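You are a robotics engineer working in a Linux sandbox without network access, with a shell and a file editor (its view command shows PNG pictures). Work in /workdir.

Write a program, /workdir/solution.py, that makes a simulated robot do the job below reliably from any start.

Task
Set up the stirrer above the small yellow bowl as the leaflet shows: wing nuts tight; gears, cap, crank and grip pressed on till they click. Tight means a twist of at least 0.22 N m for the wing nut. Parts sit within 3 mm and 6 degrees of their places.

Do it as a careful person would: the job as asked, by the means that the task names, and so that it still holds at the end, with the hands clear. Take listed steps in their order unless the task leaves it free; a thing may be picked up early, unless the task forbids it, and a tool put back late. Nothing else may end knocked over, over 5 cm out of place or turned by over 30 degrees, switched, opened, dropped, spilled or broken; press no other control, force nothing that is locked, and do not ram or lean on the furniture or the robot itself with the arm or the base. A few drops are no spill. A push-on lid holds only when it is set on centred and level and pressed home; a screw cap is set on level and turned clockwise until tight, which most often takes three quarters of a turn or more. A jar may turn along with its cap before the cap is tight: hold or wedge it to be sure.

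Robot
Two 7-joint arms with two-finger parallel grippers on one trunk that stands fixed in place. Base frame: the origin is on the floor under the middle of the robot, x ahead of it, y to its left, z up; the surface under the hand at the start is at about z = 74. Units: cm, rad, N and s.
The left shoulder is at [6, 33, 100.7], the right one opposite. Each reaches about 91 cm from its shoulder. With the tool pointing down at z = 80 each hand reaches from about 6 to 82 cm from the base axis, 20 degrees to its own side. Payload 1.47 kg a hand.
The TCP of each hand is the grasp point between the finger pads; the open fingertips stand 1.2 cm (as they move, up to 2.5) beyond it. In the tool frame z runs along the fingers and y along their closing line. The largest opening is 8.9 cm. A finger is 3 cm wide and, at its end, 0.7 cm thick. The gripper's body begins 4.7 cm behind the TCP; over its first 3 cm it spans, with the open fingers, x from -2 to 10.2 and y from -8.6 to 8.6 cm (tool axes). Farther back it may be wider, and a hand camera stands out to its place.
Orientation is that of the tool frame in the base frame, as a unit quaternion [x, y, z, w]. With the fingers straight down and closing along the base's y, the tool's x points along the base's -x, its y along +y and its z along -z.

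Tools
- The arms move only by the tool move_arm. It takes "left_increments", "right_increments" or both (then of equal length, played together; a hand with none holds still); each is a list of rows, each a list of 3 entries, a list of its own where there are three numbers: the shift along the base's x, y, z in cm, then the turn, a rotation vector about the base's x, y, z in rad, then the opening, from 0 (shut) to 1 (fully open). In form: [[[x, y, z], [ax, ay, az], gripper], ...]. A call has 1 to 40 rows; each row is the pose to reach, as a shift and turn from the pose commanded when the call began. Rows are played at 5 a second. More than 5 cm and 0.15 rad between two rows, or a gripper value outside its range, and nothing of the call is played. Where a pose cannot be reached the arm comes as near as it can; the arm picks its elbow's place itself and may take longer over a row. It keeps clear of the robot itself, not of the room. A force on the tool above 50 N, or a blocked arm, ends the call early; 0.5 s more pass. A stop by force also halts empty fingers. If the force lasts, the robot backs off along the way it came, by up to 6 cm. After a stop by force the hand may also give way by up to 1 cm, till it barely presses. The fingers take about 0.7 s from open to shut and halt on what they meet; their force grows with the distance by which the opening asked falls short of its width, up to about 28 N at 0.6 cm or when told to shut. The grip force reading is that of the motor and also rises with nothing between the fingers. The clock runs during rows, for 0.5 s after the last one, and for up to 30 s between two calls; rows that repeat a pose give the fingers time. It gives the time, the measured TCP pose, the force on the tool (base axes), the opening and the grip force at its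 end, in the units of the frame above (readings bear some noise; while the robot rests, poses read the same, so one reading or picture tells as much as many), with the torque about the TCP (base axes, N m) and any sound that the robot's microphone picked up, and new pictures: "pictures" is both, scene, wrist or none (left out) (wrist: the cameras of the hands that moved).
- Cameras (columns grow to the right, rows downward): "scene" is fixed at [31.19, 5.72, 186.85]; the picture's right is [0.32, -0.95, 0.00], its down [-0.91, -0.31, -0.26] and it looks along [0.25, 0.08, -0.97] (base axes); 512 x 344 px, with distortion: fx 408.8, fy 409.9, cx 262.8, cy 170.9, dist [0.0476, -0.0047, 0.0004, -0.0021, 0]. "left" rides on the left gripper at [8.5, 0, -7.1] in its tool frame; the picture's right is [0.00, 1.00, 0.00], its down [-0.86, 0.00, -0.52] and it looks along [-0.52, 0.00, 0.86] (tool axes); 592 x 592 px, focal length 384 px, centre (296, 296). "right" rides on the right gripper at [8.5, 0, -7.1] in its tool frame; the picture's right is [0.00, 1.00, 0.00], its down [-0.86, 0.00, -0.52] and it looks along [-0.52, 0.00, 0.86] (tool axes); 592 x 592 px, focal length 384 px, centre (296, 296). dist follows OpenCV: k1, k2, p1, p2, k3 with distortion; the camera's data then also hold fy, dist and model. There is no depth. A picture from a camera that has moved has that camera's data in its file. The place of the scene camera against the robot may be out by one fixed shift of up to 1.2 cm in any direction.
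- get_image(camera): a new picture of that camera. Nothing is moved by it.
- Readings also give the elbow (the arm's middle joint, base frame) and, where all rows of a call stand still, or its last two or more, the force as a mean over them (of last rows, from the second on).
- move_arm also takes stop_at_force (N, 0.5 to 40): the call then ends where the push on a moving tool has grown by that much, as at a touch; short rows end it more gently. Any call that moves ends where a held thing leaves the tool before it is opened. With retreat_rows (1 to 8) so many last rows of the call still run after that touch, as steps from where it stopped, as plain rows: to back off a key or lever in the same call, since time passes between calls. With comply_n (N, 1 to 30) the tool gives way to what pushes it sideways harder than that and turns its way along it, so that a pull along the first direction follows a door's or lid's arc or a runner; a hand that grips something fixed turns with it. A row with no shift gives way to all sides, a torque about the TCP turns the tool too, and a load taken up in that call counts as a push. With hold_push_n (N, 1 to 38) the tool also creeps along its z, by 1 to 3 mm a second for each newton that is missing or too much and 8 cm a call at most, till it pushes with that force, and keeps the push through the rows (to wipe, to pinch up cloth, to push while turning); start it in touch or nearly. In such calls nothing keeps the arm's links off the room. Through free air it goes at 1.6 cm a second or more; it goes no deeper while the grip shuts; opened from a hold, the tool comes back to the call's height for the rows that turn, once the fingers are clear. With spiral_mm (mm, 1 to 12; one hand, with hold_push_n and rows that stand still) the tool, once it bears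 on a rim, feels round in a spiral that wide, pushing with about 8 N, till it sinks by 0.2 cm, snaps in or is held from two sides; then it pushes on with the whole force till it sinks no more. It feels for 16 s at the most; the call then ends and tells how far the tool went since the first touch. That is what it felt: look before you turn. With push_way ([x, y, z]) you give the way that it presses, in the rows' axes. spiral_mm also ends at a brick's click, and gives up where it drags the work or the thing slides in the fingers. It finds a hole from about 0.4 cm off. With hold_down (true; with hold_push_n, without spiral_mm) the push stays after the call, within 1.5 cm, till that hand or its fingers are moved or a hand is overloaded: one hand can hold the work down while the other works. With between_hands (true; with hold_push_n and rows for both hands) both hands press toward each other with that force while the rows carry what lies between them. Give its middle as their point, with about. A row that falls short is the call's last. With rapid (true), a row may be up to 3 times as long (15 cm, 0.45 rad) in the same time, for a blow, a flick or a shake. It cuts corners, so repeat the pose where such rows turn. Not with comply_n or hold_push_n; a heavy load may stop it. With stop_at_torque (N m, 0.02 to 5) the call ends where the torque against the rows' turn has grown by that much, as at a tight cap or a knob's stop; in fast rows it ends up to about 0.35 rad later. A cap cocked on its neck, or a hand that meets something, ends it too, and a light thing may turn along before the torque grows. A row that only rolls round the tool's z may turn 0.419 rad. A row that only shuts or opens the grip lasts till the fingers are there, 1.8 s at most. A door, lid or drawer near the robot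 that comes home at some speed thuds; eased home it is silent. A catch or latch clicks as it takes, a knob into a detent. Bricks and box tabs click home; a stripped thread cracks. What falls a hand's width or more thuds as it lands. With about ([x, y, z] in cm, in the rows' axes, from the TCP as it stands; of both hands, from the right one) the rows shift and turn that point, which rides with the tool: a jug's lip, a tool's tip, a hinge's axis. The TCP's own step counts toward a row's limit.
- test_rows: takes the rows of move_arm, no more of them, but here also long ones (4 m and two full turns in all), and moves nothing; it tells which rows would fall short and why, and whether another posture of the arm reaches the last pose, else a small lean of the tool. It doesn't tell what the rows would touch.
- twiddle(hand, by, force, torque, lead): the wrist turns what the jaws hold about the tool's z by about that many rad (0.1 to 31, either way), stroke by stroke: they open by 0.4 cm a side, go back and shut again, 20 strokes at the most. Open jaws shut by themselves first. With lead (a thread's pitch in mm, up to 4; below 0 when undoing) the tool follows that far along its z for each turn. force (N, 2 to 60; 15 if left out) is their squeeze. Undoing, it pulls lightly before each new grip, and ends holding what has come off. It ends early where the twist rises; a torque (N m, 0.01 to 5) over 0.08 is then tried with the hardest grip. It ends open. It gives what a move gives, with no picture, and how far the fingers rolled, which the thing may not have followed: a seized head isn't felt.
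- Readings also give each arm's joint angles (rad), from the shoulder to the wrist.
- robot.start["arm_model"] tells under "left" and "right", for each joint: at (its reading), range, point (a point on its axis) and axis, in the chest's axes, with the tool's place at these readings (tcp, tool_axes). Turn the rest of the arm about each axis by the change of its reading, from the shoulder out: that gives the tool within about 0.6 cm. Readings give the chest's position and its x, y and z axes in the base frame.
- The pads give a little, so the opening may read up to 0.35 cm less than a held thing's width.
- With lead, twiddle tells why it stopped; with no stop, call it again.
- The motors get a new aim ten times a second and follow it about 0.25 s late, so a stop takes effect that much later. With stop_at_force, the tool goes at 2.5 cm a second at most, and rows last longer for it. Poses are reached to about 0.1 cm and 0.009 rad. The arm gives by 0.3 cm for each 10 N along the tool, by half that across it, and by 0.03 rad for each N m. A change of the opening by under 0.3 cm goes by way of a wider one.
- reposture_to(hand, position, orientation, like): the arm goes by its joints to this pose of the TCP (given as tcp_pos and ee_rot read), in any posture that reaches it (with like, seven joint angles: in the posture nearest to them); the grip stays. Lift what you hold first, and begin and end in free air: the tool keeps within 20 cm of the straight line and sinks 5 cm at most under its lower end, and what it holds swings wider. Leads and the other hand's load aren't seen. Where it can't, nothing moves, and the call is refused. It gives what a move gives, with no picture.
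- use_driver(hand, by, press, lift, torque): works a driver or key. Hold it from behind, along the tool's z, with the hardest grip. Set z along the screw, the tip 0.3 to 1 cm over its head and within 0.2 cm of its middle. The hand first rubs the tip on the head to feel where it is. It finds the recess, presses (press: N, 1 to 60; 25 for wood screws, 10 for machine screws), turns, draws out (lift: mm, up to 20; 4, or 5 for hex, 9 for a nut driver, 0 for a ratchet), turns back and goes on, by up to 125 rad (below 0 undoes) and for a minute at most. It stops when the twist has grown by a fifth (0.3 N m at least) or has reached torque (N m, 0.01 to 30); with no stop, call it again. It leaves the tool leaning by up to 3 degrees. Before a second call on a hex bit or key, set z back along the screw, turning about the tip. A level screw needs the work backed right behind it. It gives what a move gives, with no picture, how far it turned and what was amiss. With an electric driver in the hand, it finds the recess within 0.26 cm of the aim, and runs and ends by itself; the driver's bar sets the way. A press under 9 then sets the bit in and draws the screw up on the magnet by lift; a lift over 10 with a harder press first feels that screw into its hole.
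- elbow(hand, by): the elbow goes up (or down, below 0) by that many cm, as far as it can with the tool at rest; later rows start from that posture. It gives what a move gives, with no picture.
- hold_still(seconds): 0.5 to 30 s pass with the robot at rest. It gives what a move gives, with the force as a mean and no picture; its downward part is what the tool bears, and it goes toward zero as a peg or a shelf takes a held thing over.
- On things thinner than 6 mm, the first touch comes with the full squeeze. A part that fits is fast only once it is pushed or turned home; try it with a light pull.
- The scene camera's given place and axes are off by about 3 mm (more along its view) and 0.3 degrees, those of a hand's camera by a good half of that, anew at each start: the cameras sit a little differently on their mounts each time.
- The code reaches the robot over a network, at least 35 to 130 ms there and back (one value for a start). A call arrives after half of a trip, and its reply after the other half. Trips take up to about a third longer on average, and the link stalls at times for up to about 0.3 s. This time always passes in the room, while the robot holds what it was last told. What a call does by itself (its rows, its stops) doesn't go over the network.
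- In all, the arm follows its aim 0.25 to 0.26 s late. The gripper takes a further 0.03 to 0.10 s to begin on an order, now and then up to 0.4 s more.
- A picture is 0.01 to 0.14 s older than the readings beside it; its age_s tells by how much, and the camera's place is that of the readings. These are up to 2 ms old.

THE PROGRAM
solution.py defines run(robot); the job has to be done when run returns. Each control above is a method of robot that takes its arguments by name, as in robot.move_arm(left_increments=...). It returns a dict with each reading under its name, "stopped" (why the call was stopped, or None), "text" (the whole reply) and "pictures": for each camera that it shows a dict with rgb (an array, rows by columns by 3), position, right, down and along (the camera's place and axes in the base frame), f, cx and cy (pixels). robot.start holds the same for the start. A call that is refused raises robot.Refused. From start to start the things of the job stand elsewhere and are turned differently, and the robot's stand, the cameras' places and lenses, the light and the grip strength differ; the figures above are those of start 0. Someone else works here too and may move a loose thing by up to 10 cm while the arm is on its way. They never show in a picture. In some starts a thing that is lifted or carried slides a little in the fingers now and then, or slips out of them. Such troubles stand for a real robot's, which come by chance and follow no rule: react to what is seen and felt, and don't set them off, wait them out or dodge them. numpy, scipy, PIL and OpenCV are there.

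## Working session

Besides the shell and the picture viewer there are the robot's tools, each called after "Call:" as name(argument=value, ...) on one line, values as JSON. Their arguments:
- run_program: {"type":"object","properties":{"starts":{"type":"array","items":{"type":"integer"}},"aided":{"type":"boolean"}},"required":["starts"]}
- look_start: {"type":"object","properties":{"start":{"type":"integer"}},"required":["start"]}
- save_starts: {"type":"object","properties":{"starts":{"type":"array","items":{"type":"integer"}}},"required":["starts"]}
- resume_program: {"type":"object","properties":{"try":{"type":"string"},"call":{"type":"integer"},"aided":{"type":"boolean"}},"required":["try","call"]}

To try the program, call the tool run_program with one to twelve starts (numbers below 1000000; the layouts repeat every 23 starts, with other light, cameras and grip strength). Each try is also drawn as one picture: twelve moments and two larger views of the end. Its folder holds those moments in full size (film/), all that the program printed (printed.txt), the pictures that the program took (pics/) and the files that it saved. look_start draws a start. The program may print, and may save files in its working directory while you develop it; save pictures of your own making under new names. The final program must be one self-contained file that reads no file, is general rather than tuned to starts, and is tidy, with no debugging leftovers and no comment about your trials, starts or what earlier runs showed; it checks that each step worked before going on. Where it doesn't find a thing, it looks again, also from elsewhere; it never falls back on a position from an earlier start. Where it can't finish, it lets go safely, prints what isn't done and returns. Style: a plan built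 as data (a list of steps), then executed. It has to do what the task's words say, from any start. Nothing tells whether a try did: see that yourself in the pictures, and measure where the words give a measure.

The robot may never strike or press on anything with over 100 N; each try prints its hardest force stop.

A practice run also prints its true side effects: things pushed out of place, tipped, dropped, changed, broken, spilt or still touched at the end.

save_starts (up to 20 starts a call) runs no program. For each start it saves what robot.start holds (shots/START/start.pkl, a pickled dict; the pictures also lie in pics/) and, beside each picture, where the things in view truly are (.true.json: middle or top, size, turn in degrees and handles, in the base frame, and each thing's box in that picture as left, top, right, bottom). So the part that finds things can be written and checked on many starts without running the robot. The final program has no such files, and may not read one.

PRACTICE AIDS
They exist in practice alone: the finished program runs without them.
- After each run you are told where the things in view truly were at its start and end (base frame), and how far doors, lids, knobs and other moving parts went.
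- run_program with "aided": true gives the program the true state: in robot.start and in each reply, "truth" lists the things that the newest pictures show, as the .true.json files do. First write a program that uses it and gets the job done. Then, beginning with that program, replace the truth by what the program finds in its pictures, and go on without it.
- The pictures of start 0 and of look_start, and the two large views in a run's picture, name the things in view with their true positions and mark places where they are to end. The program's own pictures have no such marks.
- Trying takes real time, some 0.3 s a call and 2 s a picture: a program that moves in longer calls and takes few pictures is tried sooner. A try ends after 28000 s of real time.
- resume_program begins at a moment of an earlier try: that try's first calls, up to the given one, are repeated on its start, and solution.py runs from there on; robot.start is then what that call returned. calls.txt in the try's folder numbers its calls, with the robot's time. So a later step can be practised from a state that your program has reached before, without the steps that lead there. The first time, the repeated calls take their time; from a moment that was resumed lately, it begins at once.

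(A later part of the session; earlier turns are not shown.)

Call:
run_program(starts=[300,301,302,303,304,305,306,307,308,309,310,311])

```text
start 300: the program ran to its end; ended at 1090 s after 558 calls; force stops 0; side effects: none; picture: runs/033_start300/film.png
truly, at the start (base frame, cm): stirrer base middle [62.9, 22.0, 81.7], turned -85.0 degrees; small folding bowl middle [44.5, 55.1, 78.1], turned 139.0 degrees; stirrer bridge middle [34.4, 20.9, 74.6], turned -90.0 degrees; red beater middle [71.0, 51.3, 75.7], turned -91.0 degrees; long pillar middle [72.9, -13.4, 78.1], turned -120.0 degrees; rim clamp middle [71.1, -6.2, 74.5], turned -156.0 degrees; short spacer middle [40.3, -23.9, 75.1], turned -117.0 degrees; white beater middle [46.3, 36.7, 75.7], turned 5.0 degrees; long pillar middle [63.0, -26.8, 75.0], turned -178.0 degrees; rim clamp middle [52.6, 1.0, 74.5], turned 70.0 degrees; short spacer middle [41.2, 8.9, 75.1], turned -166.0 degrees; wing nut middle [46.0, 23.0, 75.1], turned 92.0 degrees; wing nut middle [69.8, 1.5, 75.1], turned -70.0 degrees; beater gear middle [47.3, 15.8, 75.0], turned 97.0 degrees; beater gear middle [41.2, 1.0, 75.0], turned 155.0 degrees; spindle cap middle [34.5, -25.6, 74.7], turned -116.0 degrees
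truly, at the end (base frame, cm): stirrer base middle [62.8, 22.0, 81.7], turned -85.0 degrees; small folding bowl middle [62.8, 22.0, 79.5], turned -96.0 degrees; stirrer bridge middle [62.8, 22.0, 87.3], turned -85.0 degrees; red beater middle [63.0, 19.3, 84.9], turned -177.0 degrees; rim clamp middle [63.8, 10.6, 84.0], turned 95.0 degrees; white beater middle [62.6, 24.8, 84.4], turned 32.0 degrees; long pillar middle [63.8, 9.3, 79.5], turned 70.0 degrees; wing nut middle [61.8, 34.8, 89.0], turned -32.0 degrees; wing nut middle [63.9, 9.3, 89.0], turned -53.0 degrees; beater gear middle [63.0, 19.3, 90.3], turned 91.0 degrees; beater gear middle [62.6, 24.8, 90.3], turned -122.0 degrees; spindle cap middle [62.6, 24.8, 92.1], turned -68.0 degrees; stirrer crank middle [63.2, 16.9, 93.5], turned -87.0 degrees; crank grip middle [63.3, 14.3, 95.7], turned 76.0 degrees
bowl: the bowl is not where it was
red beater: the left arm was stopped: stopped in row 4 (left hand): the force on the tool changed by as much as was asked; the commanded pose now lies on the row's line, as far along as the tool got
the stirrer is set up

start 301: the program ran to its end; ended at 1075 s after 588 calls; force stops 0; side effects: none; picture: runs/033_start301/film.png
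truly, at the start (base frame, cm): stirrer base middle [47.8, 17.7, 81.7], turned -97.0 degrees; small folding bowl middle [37.2, 61.1, 78.1], turned 47.0 degrees; stirrer bridge middle [31.9, 20.8, 74.6], turned 94.0 degrees; red beater middle [58.2, 39.0, 83.1], turned 167.0 degrees; long pillar middle [63.7, -8.5, 78.1], turned 84.0 degrees; rim clamp middle [41.7, -21.0, 74.5], turned -132.0 degrees; short spacer middle [45.1, -10.0, 75.1], turned 109.0 degrees; white beater middle [48.1, 39.6, 75.8], turned 94.0 degrees; long pillar middle [37.3, -13.7, 78.1], turned 67.0 degrees; rim clamp middle [49.8, -21.3, 74.5], turned -71.0 degrees; short spacer middle [63.8, 4.8, 75.1], turned -149.0 degrees; wing nut middle [50.3, -3.4, 75.1], turned -108.0 degrees; wing nut middle [31.4, -20.1, 75.1], turned -132.0 degrees; beater gear middle [30.3, -0.9, 75.0], turned -97.0 degrees; beater gear middle [35.2, -32.5, 75.0], turned -12.0 degrees; stirrer crank middle [64.7, -17.2, 75.6], turned -63.0 degrees
truly, at the end (base frame, cm): stirrer base middle [47.8, 17.8, 81.7], turned -97.0 degrees; small folding bowl middle [47.7, 17.8, 79.5], turned -4.0 degrees; stirrer bridge middle [47.7, 17.7, 87.3], turned 83.0 degrees; red beater middle [47.3, 14.9, 84.9], turned 99.0 degrees; long pillar middle [46.1, 5.0, 79.5], turned 151.0 degrees; rim clamp middle [49.1, 29.2, 84.0], turned -97.0 degrees; white beater middle [48.1, 20.5, 84.4], turned -144.0 degrees; long pillar middle [49.4, 30.5, 79.5], turned -164.0 degrees; rim clamp middle [46.3, 6.3, 84.0], turned 82.0 degrees; short spacer middle [49.4, 30.5, 85.6], turned -117.0 degrees; wing nut middle [49.4, 30.5, 89.0], turned -74.0 degrees; wing nut middle [46.1, 5.1, 89.0], turned -103.0 degrees; beater gear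 middle [48.1, 20.5, 90.3], turned -61.0 degrees; beater gear middle [47.3, 14.9, 90.3], turned -44.0 degrees; spindle cap middle [48.1, 20.5, 92.1], turned -87.0 degrees; stirrer crank middle [47.0, 12.6, 93.5], turned -98.0 degrees
right gear: the fingers missed the gear
the stirrer is set up

start 302: the program ran to its end; ended at 1044 s after 572 calls; force stops 0; side effects: none; picture: runs/033_start302/film.png
truly, at the start (base frame, cm): stirrer base middle [50.0, 20.0, 81.7], turned -90.0 degrees; small folding bowl middle [41.2, 58.4, 78.1], turned -134.0 degrees; stirrer bridge middle [31.1, 24.2, 74.6], turned -87.0 degrees; red beater middle [51.6, 41.0, 75.7], turned -1.0 degrees; long pillar middle [63.5, -14.6, 78.1], turned 56.0 degrees; rim clamp middle [46.9, -27.9, 74.5], turned 123.0 degrees; short spacer middle [62.8, 24.1, 75.1], turned 120.0 degrees; white beater middle [62.6, 50.9, 75.7], turned 16.0 degrees; long pillar middle [45.2, -18.1, 78.1], turned -128.0 degrees; rim clamp middle [64.7, -2.0, 74.5], turned 82.0 degrees; short spacer middle [36.5, -21.9, 75.1], turned 87.0 degrees; wing nut middle [49.0, -12.4, 75.1], turned 43.0 degrees; wing nut middle [43.2, -4.2, 75.1], turned -53.0 degrees; beater gear middle [32.2, -4.9, 75.0], turned -141.0 degrees; beater gear middle [35.0, -14.6, 75.0], turned 42.0 degrees; spindle cap middle [38.2, -30.2, 74.7], turned 51.0 degrees
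truly, at the end (base frame, cm): stirrer base middle [49.9, 20.1, 81.7], turned -90.0 degrees; small folding bowl middle [49.9, 20.0, 79.5], turned 150.0 degrees; stirrer bridge middle [49.9, 20.1, 87.3], turned -90.0 degrees; red beater middle [50.0, 17.3, 84.9], turned -172.0 degrees; long pillar middle [49.9, 7.2, 79.5], turned 135.0 degrees; rim clamp middle [49.8, 8.6, 84.0], turned 90.0 degrees; white beater middle [50.0, 22.9, 84.4], turned -17.0 degrees; long pillar middle [49.9, 32.9, 79.5], turned -82.0 degrees; rim clamp middle [50.0, 31.6, 84.0], turned -89.0 degrees; wing nut middle [49.8, 7.3, 89.0], turned 62.0 degrees; wing nut middle [49.9, 32.9, 89.0], turned -38.0 degrees; beater gear middle [50.0, 17.3, 90.3], turned -138.0 degrees; beater gear middle [50.0, 22.9, 90.3], turned 46.0 degrees; spindle cap middle [50.0, 22.9, 92.1], turned 141.0 degrees; stirrer crank middle [50.0, 14.9, 93.5], turned -91.0 degrees; crank grip middle [49.9, 12.3, 95.7], turned -21.0 degrees
the stirrer is set up

start 303: the program ran to its end; ended at 1038 s after 523 calls; force stops 0; side effects: none; picture: runs/033_start303/film.png
truly, at the start (base frame, cm): stirrer base middle [44.0, 10.5, 81.7], turned -90.0 degrees; small folding bowl middle [35.1, 46.8, 78.1], turned 65.0 degrees; stirrer bridge middle [28.9, 15.9, 74.6], turned -97.0 degrees; red beater middle [63.2, 36.1, 75.8], turned -123.0 degrees; long pillar middle [34.7, -45.7, 78.1], turned 46.0 degrees; rim clamp middle [40.6, -18.9, 74.5], turned -126.0 degrees; short spacer middle [56.8, 7.9, 75.1], turned 133.0 degrees; white beater middle [63.2, 25.2, 75.7], turned -38.0 degrees; long pillar middle [36.0, -30.2, 78.1], turned 77.0 degrees; rim clamp middle [52.6, -39.1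, 74.5], turned -51.0 degrees; short spacer middle [46.5, -11.4, 75.1], turned 82.0 degrees; wing nut middle [28.0, -5.1, 75.1], turned 1.0 degrees; wing nut middle [57.0, -21.6, 75.1], turned 21.0 degrees; beater gear middle [31.3, -14.0, 75.0], turned 100.0 degrees; beater gear middle [31.2, -23.0, 75.0], turned 170.0 degrees; spindle cap middle [67.0, -19.2, 74.7], turned -141.0 degrees
truly, at the end (base frame, cm): stirrer base middle [44.0, 10.5, 81.7], turned -90.0 degrees; small folding bowl middle [43.9, 10.5, 79.5], turned 48.0 degrees; stirrer bridge middle [44.0, 10.4, 87.3], turned -91.0 degrees; red beater middle [44.0, 7.6, 84.9], turned -68.0 degrees; white beater middle [44.1, 13.2, 84.4], turned -45.0 degrees; wing nut middle [43.9, -2.3, 89.0], turned 17.0 degrees; beater gear middle [44.1, 13.2, 90.3], turned -130.0 degrees; beater gear middle [44.0, 7.6, 90.3], turned -169.0 degrees
the stirrer is set up

start 304: the program ran to its end; ended at 1038 s after 571 calls; force stops 0; side effects: none; picture: runs/033_start304/film.png
truly, at the start (base frame, cm): stirrer base middle [52.2, 30.6, 81.7], turned -91.0 degrees; small folding bowl middle [36.8, 69.2, 78.1], turned 177.0 degrees; stirrer bridge middle [35.6, 34.6, 74.6], turned -76.0 degrees; red beater middle [64.8, 48.1, 75.7], turned -27.0 degrees; long pillar middle [66.3, 29.6, 78.1], turned -131.0 degrees; rim clamp middle [48.0, -11.6, 74.5], turned 67.0 degrees; short spacer middle [67.9, -10.4, 75.1], turned -4.0 degrees; white beater middle [57.3, 72.6, 75.7], turned -84.0 degrees; long pillar middle [64.8, 18.8, 78.1], turned -128.0 degrees; rim clamp middle [30.7, -15.7, 74.5], turned -41.0 degrees; short spacer middle [48.5, -2.2, 75.1], turned -149.0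 degrees; wing nut middle [36.3, -23.2, 75.1], turned 8.0 degrees; wing nut middle [74.1, -4.7, 75.1], turned -34.0 degrees; beater gear middle [39.4, 4.8, 75.0], turned -143.0 degrees; beater gear middle [65.0, 8.5, 75.0], turned 39.0 degrees; spindle cap middle [34.6, 11.8, 74.7], turned 24.0 degrees
truly, at the end (base frame, cm): stirrer base middle [52.1, 30.6, 81.7], turned -91.0 degrees; small folding bowl middle [52.0, 30.7, 79.5], turned 115.0 degrees; stirrer bridge middle [52.1, 30.6, 87.3], turned -91.0 degrees; red beater middle [52.1, 27.8, 84.9], turned -145.0 degrees; long pillar middle [52.3, 43.4, 79.5], turned -28.0 degrees; rim clamp middle [52.3, 42.2, 84.0], turned -91.0 degrees; white beater middle [52.1, 33.5, 84.4], turned -100.0 degrees; long pillar middle [51.9, 17.8, 79.5], turned -79.0 degrees; rim clamp middle [52.0, 19.2, 84.0], turned 90.0 degrees; wing nut middle [52.3, 43.4, 89.0], turned -23.0 degrees; wing nut middle [51.9, 17.8, 89.0], turned -121.0 degrees; beater gear middle [52.1, 27.8, 90.3], turned -94.0 degrees; beater gear middle [52.1, 33.5, 90.3], turned 125.0 degrees; spindle cap middle [52.1, 33.5, 92.1], turned 67.0 degrees; stirrer crank middle [52.1, 25.4, 93.5], turned -89.0 degrees; crank grip middle [52.1, 22.8, 95.7], turned -33.0 degrees
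the stirrer is set up

start 305: the program ran to its end; ended at 1085 s after 593 calls; force stops 0; side effects: none; picture: runs/033_start305/film.png
truly, at the start (base frame, cm): stirrer base middle [61.0, 17.9, 81.7], turned -82.0 degrees; small folding bowl middle [45.5, 53.5, 78.1], turned 98.0 degrees; stirrer bridge middle [45.1, 15.7, 74.6], turned -82.0 degrees; red beater middle [46.2, 31.2, 75.7], turned 54.0 degrees; long pillar middle [42.8, -27.1, 78.1], turned 59.0 degrees; rim clamp middle [68.5, -17.7, 74.5], turned 130.0 degrees; short spacer middle [72.0, -27.8, 75.1], turned -114.0 degrees; white beater middle [39.1, 30.5, 76.3], turned -101.0 degrees; long pillar middle [34.2, 3.0, 78.1], turned -126.0 degrees; rim clamp middle [48.1, -19.5, 74.5], turned 0.0 degrees; short spacer middle [40.0, -6.2, 75.1], turned 147.0 degrees; wing nut middle [34.8, -23.4, 75.1], turned 15.0 degrees; wing nut middle [36.7, -18.2, 75.1], turned 90.0 degrees; beater gear middle [73.4, -5.3, 75.0], turned -99.0 degrees; beater gear middle [59.9, -34.9, 75.0], turned -17.0 degrees; spindle cap middle [49.8, -6.7, 74.7], turned -27.0 degrees
truly, at the end (base frame, cm): stirrer base middle [60.7, 17.9, 81.7], turned -82.0 degrees; small folding bowl middle [60.6, 18.0, 79.5], turned 76.0 degrees; stirrer bridge middle [60.8, 17.9, 87.3], turned 98.0 degrees; red beater middle [61.2, 15.1, 84.9], turned 153.0 degrees; long pillar middle [62.6, 5.3, 79.5], turned 117.0 degrees; white beater middle [60.4, 20.6, 84.4], turned -40.0 degrees; long pillar middle [58.9, 30.6, 79.5], turned -161.0 degrees; rim clamp middle [59.1, 29.3, 84.0], turned -81.0 degrees; wing nut middle [62.6, 5.2, 89.0], turned 59.0 degrees; wing nut middle [58.9, 30.6, 89.0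], turned 135.0 degrees; beater gear middle [60.4, 20.6, 90.3], turned -92.0 degrees; beater gear middle [61.2, 15.1, 90.3], turned -13.0 degrees; spindle cap middle [60.4, 20.6, 92.1], turned 2.0 degrees; stirrer crank middle [61.5, 12.8, 93.5], turned -81.0 degrees; crank grip middle [61.9, 10.2, 95.7], turned 39.0 degrees
the stirrer is set up

start 306: the program ran to its end; ended at 1040 s after 557 calls; force stops 0; side effects: none; picture: runs/033_start306/film.png
truly, at the start (base frame, cm): stirrer base middle [49.5, 15.7, 81.7], turned -87.0 degrees; small folding bowl middle [39.9, 48.5, 78.1], turned -1.0 degrees; stirrer bridge middle [33.2, 14.3, 74.6], turned -103.0 degrees; red beater middle [59.8, 58.6, 75.7], turned -59.0 degrees; long pillar middle [64.1, 12.1, 78.1], turned 70.0 degrees; rim clamp middle [62.4, 28.3, 74.5], turned -28.0 degrees; short spacer middle [65.5, -13.9, 75.1], turned -37.0 degrees; white beater middle [64.0, 44.4, 75.7], turned 33.0 degrees; long pillar middle [62.1, 0.4, 78.1], turned 85.0 degrees; rim clamp middle [33.3, -33.6, 74.5], turned 168.0 degrees; short spacer middle [44.1, -5.3, 75.1], turned 130.0 degrees; wing nut middle [64.7, -4.0, 75.1], turned 1.0 degrees; wing nut middle [44.4, -15.1, 75.1], turned -63.0 degrees; beater gear middle [41.1, -24.0, 75.0], turned 18.0 degrees; beater gear middle [31.9, -19.0, 75.0], turned -4.0 degrees; spindle cap middle [36.0, -12.6, 74.7], turned 120.0 degrees
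truly, at the end (base frame, cm): stirrer base middle [49.4, 15.7, 81.7], turned -87.0 degrees; small folding bowl middle [49.4, 15.8, 79.5], turned -25.0 degrees; stirrer bridge middle [49.5, 15.6, 87.3], turned -87.0 degrees; red beater middle [49.7, 12.8, 84.9], turned -52.0 degrees; long pillar middle [48.7, 28.5, 79.5], turned 21.0 degrees; rim clamp middle [48.9, 27.1, 84.0], turned -87.0 degrees; white beater middle [49.4, 18.4, 84.4], turned -10.0 degrees; long pillar middle [50.1, 2.9, 79.5], turned 64.0 degrees; rim clamp middle [50.1, 4.3, 84.0], turned 93.0 degrees; wing nut middle [50.1, 2.9, 89.0], turned 20.0 degrees; wing nut middle [48.7, 28.5, 89.0], turned -44.0 degrees; beater gear middle [49.7, 12.8, 90.3], turned 38.0 degrees; beater gear middle [49.4, 18.4, 90.3], turned 65.0 degrees; spindle cap middle [49.4, 18.4, 92.1], turned 169.0 degrees; stirrer crank middle [49.8, 10.5, 93.5], turned -87.0 degrees; crank grip middle [49.9, 7.8, 95.7], turned -110.0 degrees
the stirrer is set up

start 307: the program ran to its end; ended at 1213 s after 694 calls; force stops 0; side effects: none; picture: runs/033_start307/film.png
truly, at the start (base frame, cm): stirrer base middle [44.7, 14.2, 81.7], turned -90.0 degrees; small folding bowl middle [33.2, 48.8, 78.1], turned -95.0 degrees; stirrer bridge middle [28.3, 18.8, 74.6], turned -107.0 degrees; red beater middle [60.9, 49.7, 75.7], turned -38.0 degrees; long pillar middle [66.9, -15.1, 78.1], turned 174.0 degrees; rim clamp middle [46.1, -14.3, 74.5], turned -7.0 degrees; short spacer middle [58.1, 1.4, 75.1], turned -173.0 degrees; white beater middle [61.0, 55.7, 75.8], turned -49.0 degrees; long pillar middle [58.1, -22.4, 78.1], turned -167.0 degrees; rim clamp middle [43.8, -24.2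, 74.5], turned 102.0 degrees; short spacer middle [25.2, 0.9, 75.1], turned -8.0 degrees; wing nut middle [29.0, -24.9, 75.1], turned 68.0 degrees; wing nut middle [43.4, -33.5, 75.1], turned 120.0 degrees; beater gear middle [36.3, -24.6, 75.0], turned -104.0 degrees; beater gear middle [29.6, -14.9, 75.0], turned -97.0 degrees; spindle cap middle [60.1, -11.0, 74.7], turned -62.0 degrees
truly, at the end (base frame, cm): stirrer base middle [44.6, 14.2, 81.7], turned -90.0 degrees; small folding bowl middle [44.4, 14.3, 79.5], turned -140.0 degrees; stirrer bridge middle [44.6, 14.2, 87.3], turned -90.0 degrees; red beater middle [44.5, 11.5, 84.9], turned -122.0 degrees; long pillar middle [44.7, 27.1, 79.5], turned 146.0 degrees; rim clamp middle [44.6, 25.7, 84.0], turned -90.0 degrees; white beater middle [44.6, 17.0, 84.4], turned -168.0 degrees; long pillar middle [44.6, 1.4, 79.5], turned -76.0 degrees; rim clamp middle [44.5, 2.7, 84.0], turned 90.0 degrees; wing nut middle [44.6, 27.0, 89.0], turned -62.0 degrees; wing nut middle [44.5, 1.4, 89.0], turned -148.0 degrees; beater gear middle [44.6, 17.0, 90.3], turned -103.0 degrees; beater gear middle [44.5, 11.5, 90.3], turned -57.0 degrees; spindle cap middle [44.6, 17.0, 92.1], turned -56.0 degrees; stirrer crank middle [44.4, 9.1, 93.5], turned -93.0 degrees; crank grip middle [44.2, 6.5, 95.7], turned -101.0 degrees
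red beater: the red beater slipped out
the stirrer is set up

start 308: the program ran to its end; ended at 1195 s after 637 calls; force stops 0; side effects: none; picture: runs/033_start308/film.png
truly, at the start (base frame, cm): stirrer base middle [57.8, 15.7, 81.7], turned 97.0 degrees; small folding bowl middle [45.5, 51.6, 78.1], turned 44.0 degrees; stirrer bridge middle [74.8, 18.1, 74.6], turned -89.0 degrees; red beater middle [82.9, 47.7, 75.7], turned -161.0 degrees; long pillar middle [49.9, -28.0, 78.1], turned -145.0 degrees; rim clamp middle [55.5, -7.5, 74.5], turned -179.0 degrees; short spacer middle [46.2, -14.1, 75.1], turned -32.0 degrees; white beater middle [67.1, 55.5, 75.8], turned 70.0 degrees; long pillar middle [61.4, -16.5, 78.1], turned 93.0 degrees; rim clamp middle [44.2, 11.3, 74.5], turned 98.0 degrees; short spacer middle [43.5, 4.1, 75.1], turned 54.0 degrees; wing nut middle [49.9, -34.6, 75.1], turned 135.0 degrees; wing nut middle [48.3, -5.6, 75.1], turned -170.0 degrees; beater gear middle [74.1, -15.0, 75.0], turned -23.0 degrees; beater gear middle [40.3, -16.7, 75.0], turned -180.0 degrees; spindle cap middle [39.5, -6.5, 74.7], turned 150.0 degrees
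truly, at the end (base frame, cm): stirrer base middle [57.7, 15.6, 81.7], turned 96.0 degrees; small folding bowl middle [57.7, 15.6, 79.5], turned -44.0 degrees; stirrer bridge middle [57.7, 15.5, 87.3], turned -84.0 degrees; red beater middle [58.0, 12.7, 84.9], turned 143.0 degrees; rim clamp middle [56.5, 26.9, 84.0], turned -84.0 degrees; white beater middle [57.4, 18.3, 84.4], turned -150.0 degrees; long pillar middle [56.4, 28.3, 79.5], turned 62.0 degrees; short spacer middle [56.4, 28.3, 85.6], turned 60.0 degrees; wing nut middle [59.1, 2.8, 89.0], turned -174.0 degrees; wing nut middle [56.4, 28.3, 89.0], turned 132.0 degrees; beater gear middle [58.0, 12.7, 90.3], turned 7.0 degrees; beater gear middle [57.4, 18.3, 90.3], turned 179.0 degrees; spindle cap middle [57.4, 18.3, 92.1], turned -174.0 degrees; stirrer crank middle [58.2, 10.4, 93.5], turned -85.0 degrees; crank grip middle [58.5, 7.7, 95.7], turned -145.0 degrees
left rim clamp: the rim clamp slipped out
right spacer: the spacer slipped out
the stirrer is set up

start 309: the program ran to its end; ended at 1305 s after 730 calls; force stops 0; side effects: none; picture: runs/033_start309/film.png
truly, at the start (base frame, cm): stirrer base middle [50.3, 17.1, 81.7], turned -86.0 degrees; small folding bowl middle [41.3, 53.2, 78.1], turned 92.0 degrees; stirrer bridge middle [36.3, 17.9, 74.6], turned -89.0 degrees; red beater middle [30.0, 37.8, 75.7], turned -19.0 degrees; long pillar middle [30.7, -22.4, 78.1], turned -166.0 degrees; rim clamp middle [27.8, -4.9, 74.5], turned 78.0 degrees; short spacer middle [49.7, -14.7, 75.1], turned -85.0 degrees; white beater middle [64.0, 52.5, 75.7], turned -149.0 degrees; long pillar middle [74.3, -16.6, 78.1], turned -145.0 degrees; rim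 clamp middle [43.9, -2.2, 74.5], turned 155.0 degrees; short spacer middle [42.4, -28.1, 75.1], turned -36.0 degrees; wing nut middle [37.1, -31.9, 75.1], turned 151.0 degrees; wing nut middle [44.9, -9.2, 75.1], turned 147.0 degrees; beater gear middle [30.4, -13.9, 75.0], turned 131.0 degrees; beater gear middle [49.0, -32.8, 75.0], turned 84.0 degrees; spindle cap middle [50.5, -4.7, 74.7], turned -23.0 degrees
truly, at the end (base frame, cm): stirrer base middle [50.2, 17.2, 81.7], turned -86.0 degrees; small folding bowl middle [50.0, 17.2, 79.5], turned 61.0 degrees; stirrer bridge middle [50.2, 17.1, 87.3], turned -85.0 degrees; red beater middle [50.4, 14.4, 84.9], turned 22.0 degrees; long pillar middle [51.2, 4.5, 79.5], turned -125.0 degrees; rim clamp middle [49.3, 28.7, 84.0], turned -86.0 degrees; white beater middle [50.1, 19.9, 84.4], turned -123.0 degrees; long pillar middle [49.3, 29.9, 79.5], turned -139.0 degrees; rim clamp middle [51.1, 5.8, 84.0], turned 95.0 degrees; wing nut middle [51.2, 4.4, 89.0], turned 92.0 degrees; wing nut middle [49.3, 29.9, 89.0], turned 112.0 degrees; beater gear middle [50.1, 19.9, 90.3], turned -135.0 degrees; beater gear middle [50.4, 14.4, 90.3], turned 128.0 degrees; spindle cap middle [50.1, 19.9, 92.1], turned 11.0 degrees; stirrer crank middle [50.7, 12.0, 93.5], turned -82.0 degrees; crank grip middle [51.1, 9.4, 95.7], turned -3.0 degrees
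left pillar: the pillar slipped out
left rim clamp: the fingers missed the rim clamp
right wing nut: the wing nut slipped out
the stirrer is set up

start 310: the program ran to its end; ended at 1110 s after 560 calls; force stops 0; side effects: none; picture: runs/033_start310/film.png
truly, at the start (base frame, cm): stirrer base middle [50.0, 15.0, 81.7], turned -90.0 degrees; small folding bowl middle [39.4, 50.0, 78.1], turned 109.0 degrees; stirrer bridge middle [34.6, 16.5, 74.6], turned -90.0 degrees; red beater middle [65.5, 38.2, 75.8], turned -44.0 degrees; long pillar middle [45.4, -14.8, 78.1], turned 150.0 degrees; rim clamp middle [28.5, 3.1, 74.5], turned 88.0 degrees; short spacer middle [40.1, 12.6, 75.1], turned -5.0 degrees; white beater middle [67.0, 42.8, 75.6], turned 139.0 degrees; long pillar middle [43.5, -21.1, 78.1], turned 17.0 degrees; rim clamp middle [45.7, -37.9, 74.5], turned -168.0 degrees; short spacer middle [64.8, -3.5, 75.1], turned 169.0 degrees; wing nut middle [33.7, -23.7, 75.1], turned 179.0 degrees; wing nut middle [45.8, -4.9, 75.1], turned -83.0 degrees; beater gear middle [35.7, -8.2, 75.0], turned -17.0 degrees; beater gear middle [45.5, -30.2, 75.0], turned -124.0 degrees; spindle cap middle [65.6, -22.7, 74.7], turned 3.0 degrees
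truly, at the end (base frame, cm): stirrer base middle [49.9, 15.1, 81.7], turned -90.0 degrees; small folding bowl middle [49.9, 15.0, 79.5], turned 94.0 degrees; stirrer bridge middle [49.9, 15.1, 87.3], turned -90.0 degrees; wing nut middle [49.9, 27.9, 89.0], turned 143.0 degrees; wing nut middle [50.0, 2.3, 89.0], turned -66.0 degrees; beater gear middle [50.0, 17.9, 90.3], turned -23.0 degrees; beater gear middle [50.0, 12.3, 90.3], turned -75.0 degrees; spindle cap middle [50.0, 17.9, 92.1], turned 151.0 degrees; stirrer crank middle [50.0, 9.9, 93.5], turned -90.0 degrees; crank grip middle [50.0, 7.3, 95.7], turned -71.0 degrees
crank: the red beater stood aslant
the stirrer is set up

start 311: the program ran to its end; ended at 1040 s after 530 calls; force stops 0; side effects: none; picture: runs/033_start311/film.png
truly, at the start (base frame, cm): stirrer base middle [55.0, 15.0, 81.7], turned -90.0 degrees; small folding bowl middle [41.6, 52.0, 78.1], turned -32.0 degrees; stirrer bridge middle [39.0, 15.0, 74.6], turned -90.0 degrees; red beater middle [48.7, 32.1, 76.3], turned 22.0 degrees; long pillar middle [77.0, -26.4, 78.1], turned -27.0 degrees; rim clamp middle [67.5, 21.4, 74.5], turned 43.0 degrees; short spacer middle [38.6, -3.0, 75.1], turned 108.0 degrees; white beater middle [72.4, 50.8, 75.7], turned -55.0 degrees; long pillar middle [47.7, -3.2, 78.1], turned 98.0 degrees; rim clamp middle [75.1, -18.8, 74.5], turned -100.0 degrees; short spacer middle [53.1, -20.4, 75.1], turned -82.0 degrees; wing nut middle [34.4, -36.4, 75.1], turned 13.0 degrees; wing nut middle [49.0, -9.5, 75.1], turned 152.0 degrees; beater gear middle [56.4, -31.7, 75.0], turned 151.0 degrees; beater gear middle [41.7, -22.6, 75.0], turned -76.0 degrees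; spindle cap middle [73.7, -11.4, 74.7], turned 5.0 degrees
truly, at the end (base frame, cm): stirrer base middle [54.8, 15.0, 81.7], turned -90.0 degrees; small folding bowl middle [54.9, 15.2, 79.5], turned -60.0 degrees; stirrer bridge middle [54.8, 15.0, 87.3], turned -90.0 degrees; rim clamp middle [54.8, 26.5, 84.0], turned -90.0 degrees; white beater middle [54.8, 17.7, 84.4], turned -141.0 degrees; long pillar middle [54.9, 27.9, 79.5], turned 54.0 degrees; wing nut middle [54.8, 2.2, 89.0], turned -1.0 degrees; wing nut middle [54.9, 27.8, 89.0], turned 143.0 degrees; beater gear middle [54.8, 12.2, 90.3], turned 84.0 degrees; beater gear middle [54.8, 17.7, 90.3], turned -33.0 degrees; spindle cap middle [54.8, 17.7, 92.1], turned 75.0 degrees; stirrer crank middle [54.8, 9.9, 93.5], turned -89.0 degrees; crank grip middle [54.9, 7.2, 95.7], turned -35.0 degrees
the stirrer is set up
```

View /workdir/runs/033_start303/film.png

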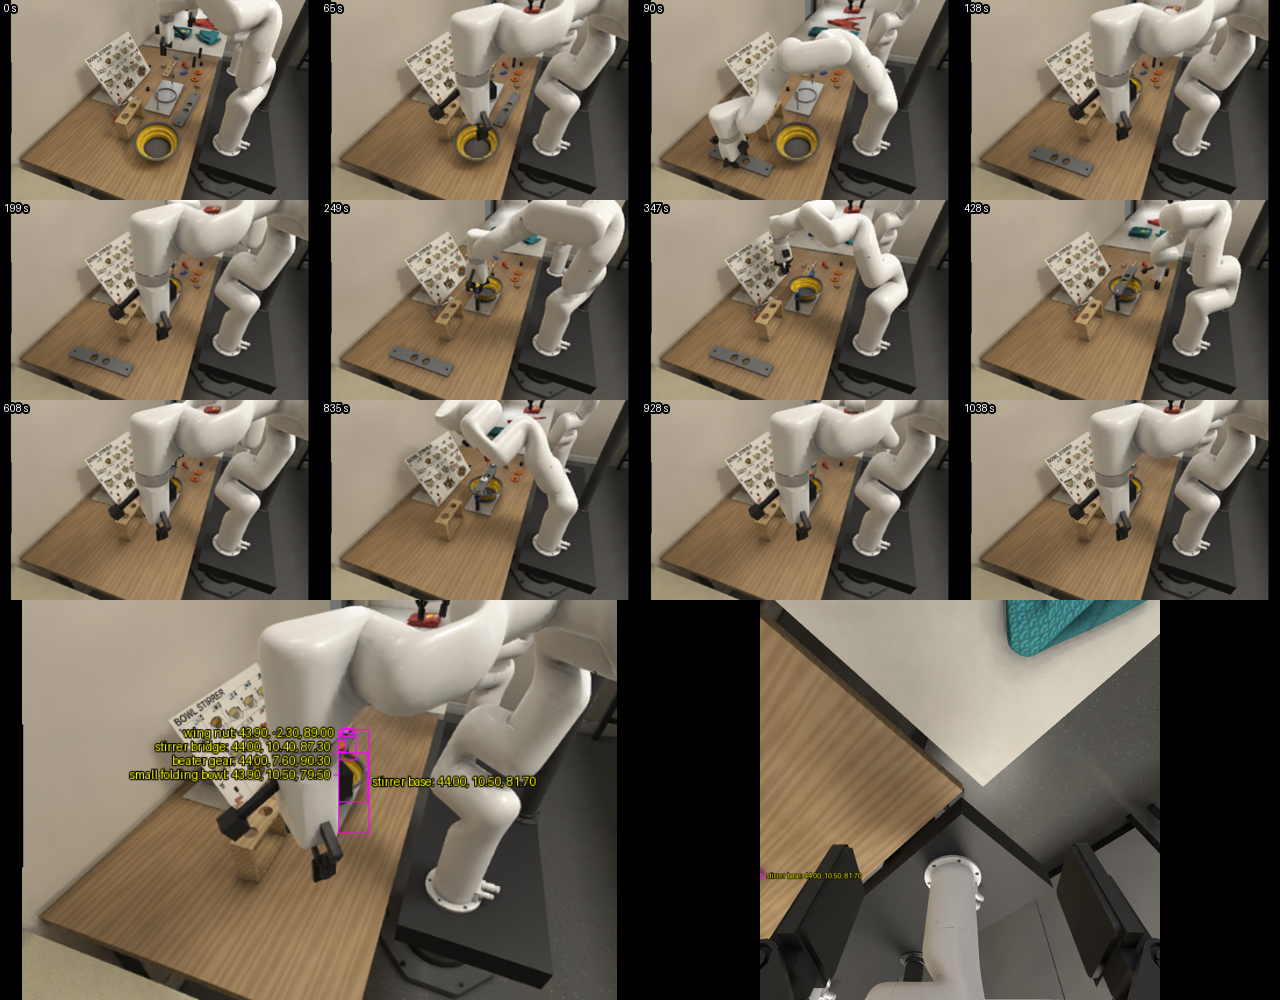

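```bash
cd /workdir; cp solution.py dev/solution_033.py; ls runs/033_start303 runs/033_start303/film; ls runs/033_start303/pics | tail -5
```

```text
runs/033_start303:
calls.txt
film
film.png
pics
printed.txt
solution.py

runs/033_start303/film:
00_0s.png
01_65s.png
02_90s.png
03_138s.png
04_199s.png
05_249s.png
06_347s.png
07_428s.png
08_608s.png
09_835s.png
10_928s.png
11_1038s.png
569_right.png
571_right.json
571_right.png
574_right.json
574_right.png
```

```bash
cd /workdir; cat > dev/v_last.py <<'E'
import sys,glob,cv2,numpy as np
ims=[]
for r in sorted(glob.glob(f'/workdir/runs/{sys.argv[1]}_*')):
    P=sorted((p for p in glob.glob(r+'/pics/*.png')),key=lambda p:int(p.split('/')[-1].split('_')[0]))
    im=cv2.resize(cv2.imread(P[-1])[::-1,::-1],(400,400),interpolation=cv2.INTER_AREA); cv2.putText(im,r[-3:],(6,22),0,.7,(0,255,0),2); ims.append(im)
ims+=[ims[0]*0]*(-len(ims)%4)
cv2.imwrite('/workdir/pics/a.png',np.vstack([np.hstack(ims[i:i+4]) for i in range(0,len(ims),4)]))
E
python dev/v_last.py 033
```

```text
(no output)
```

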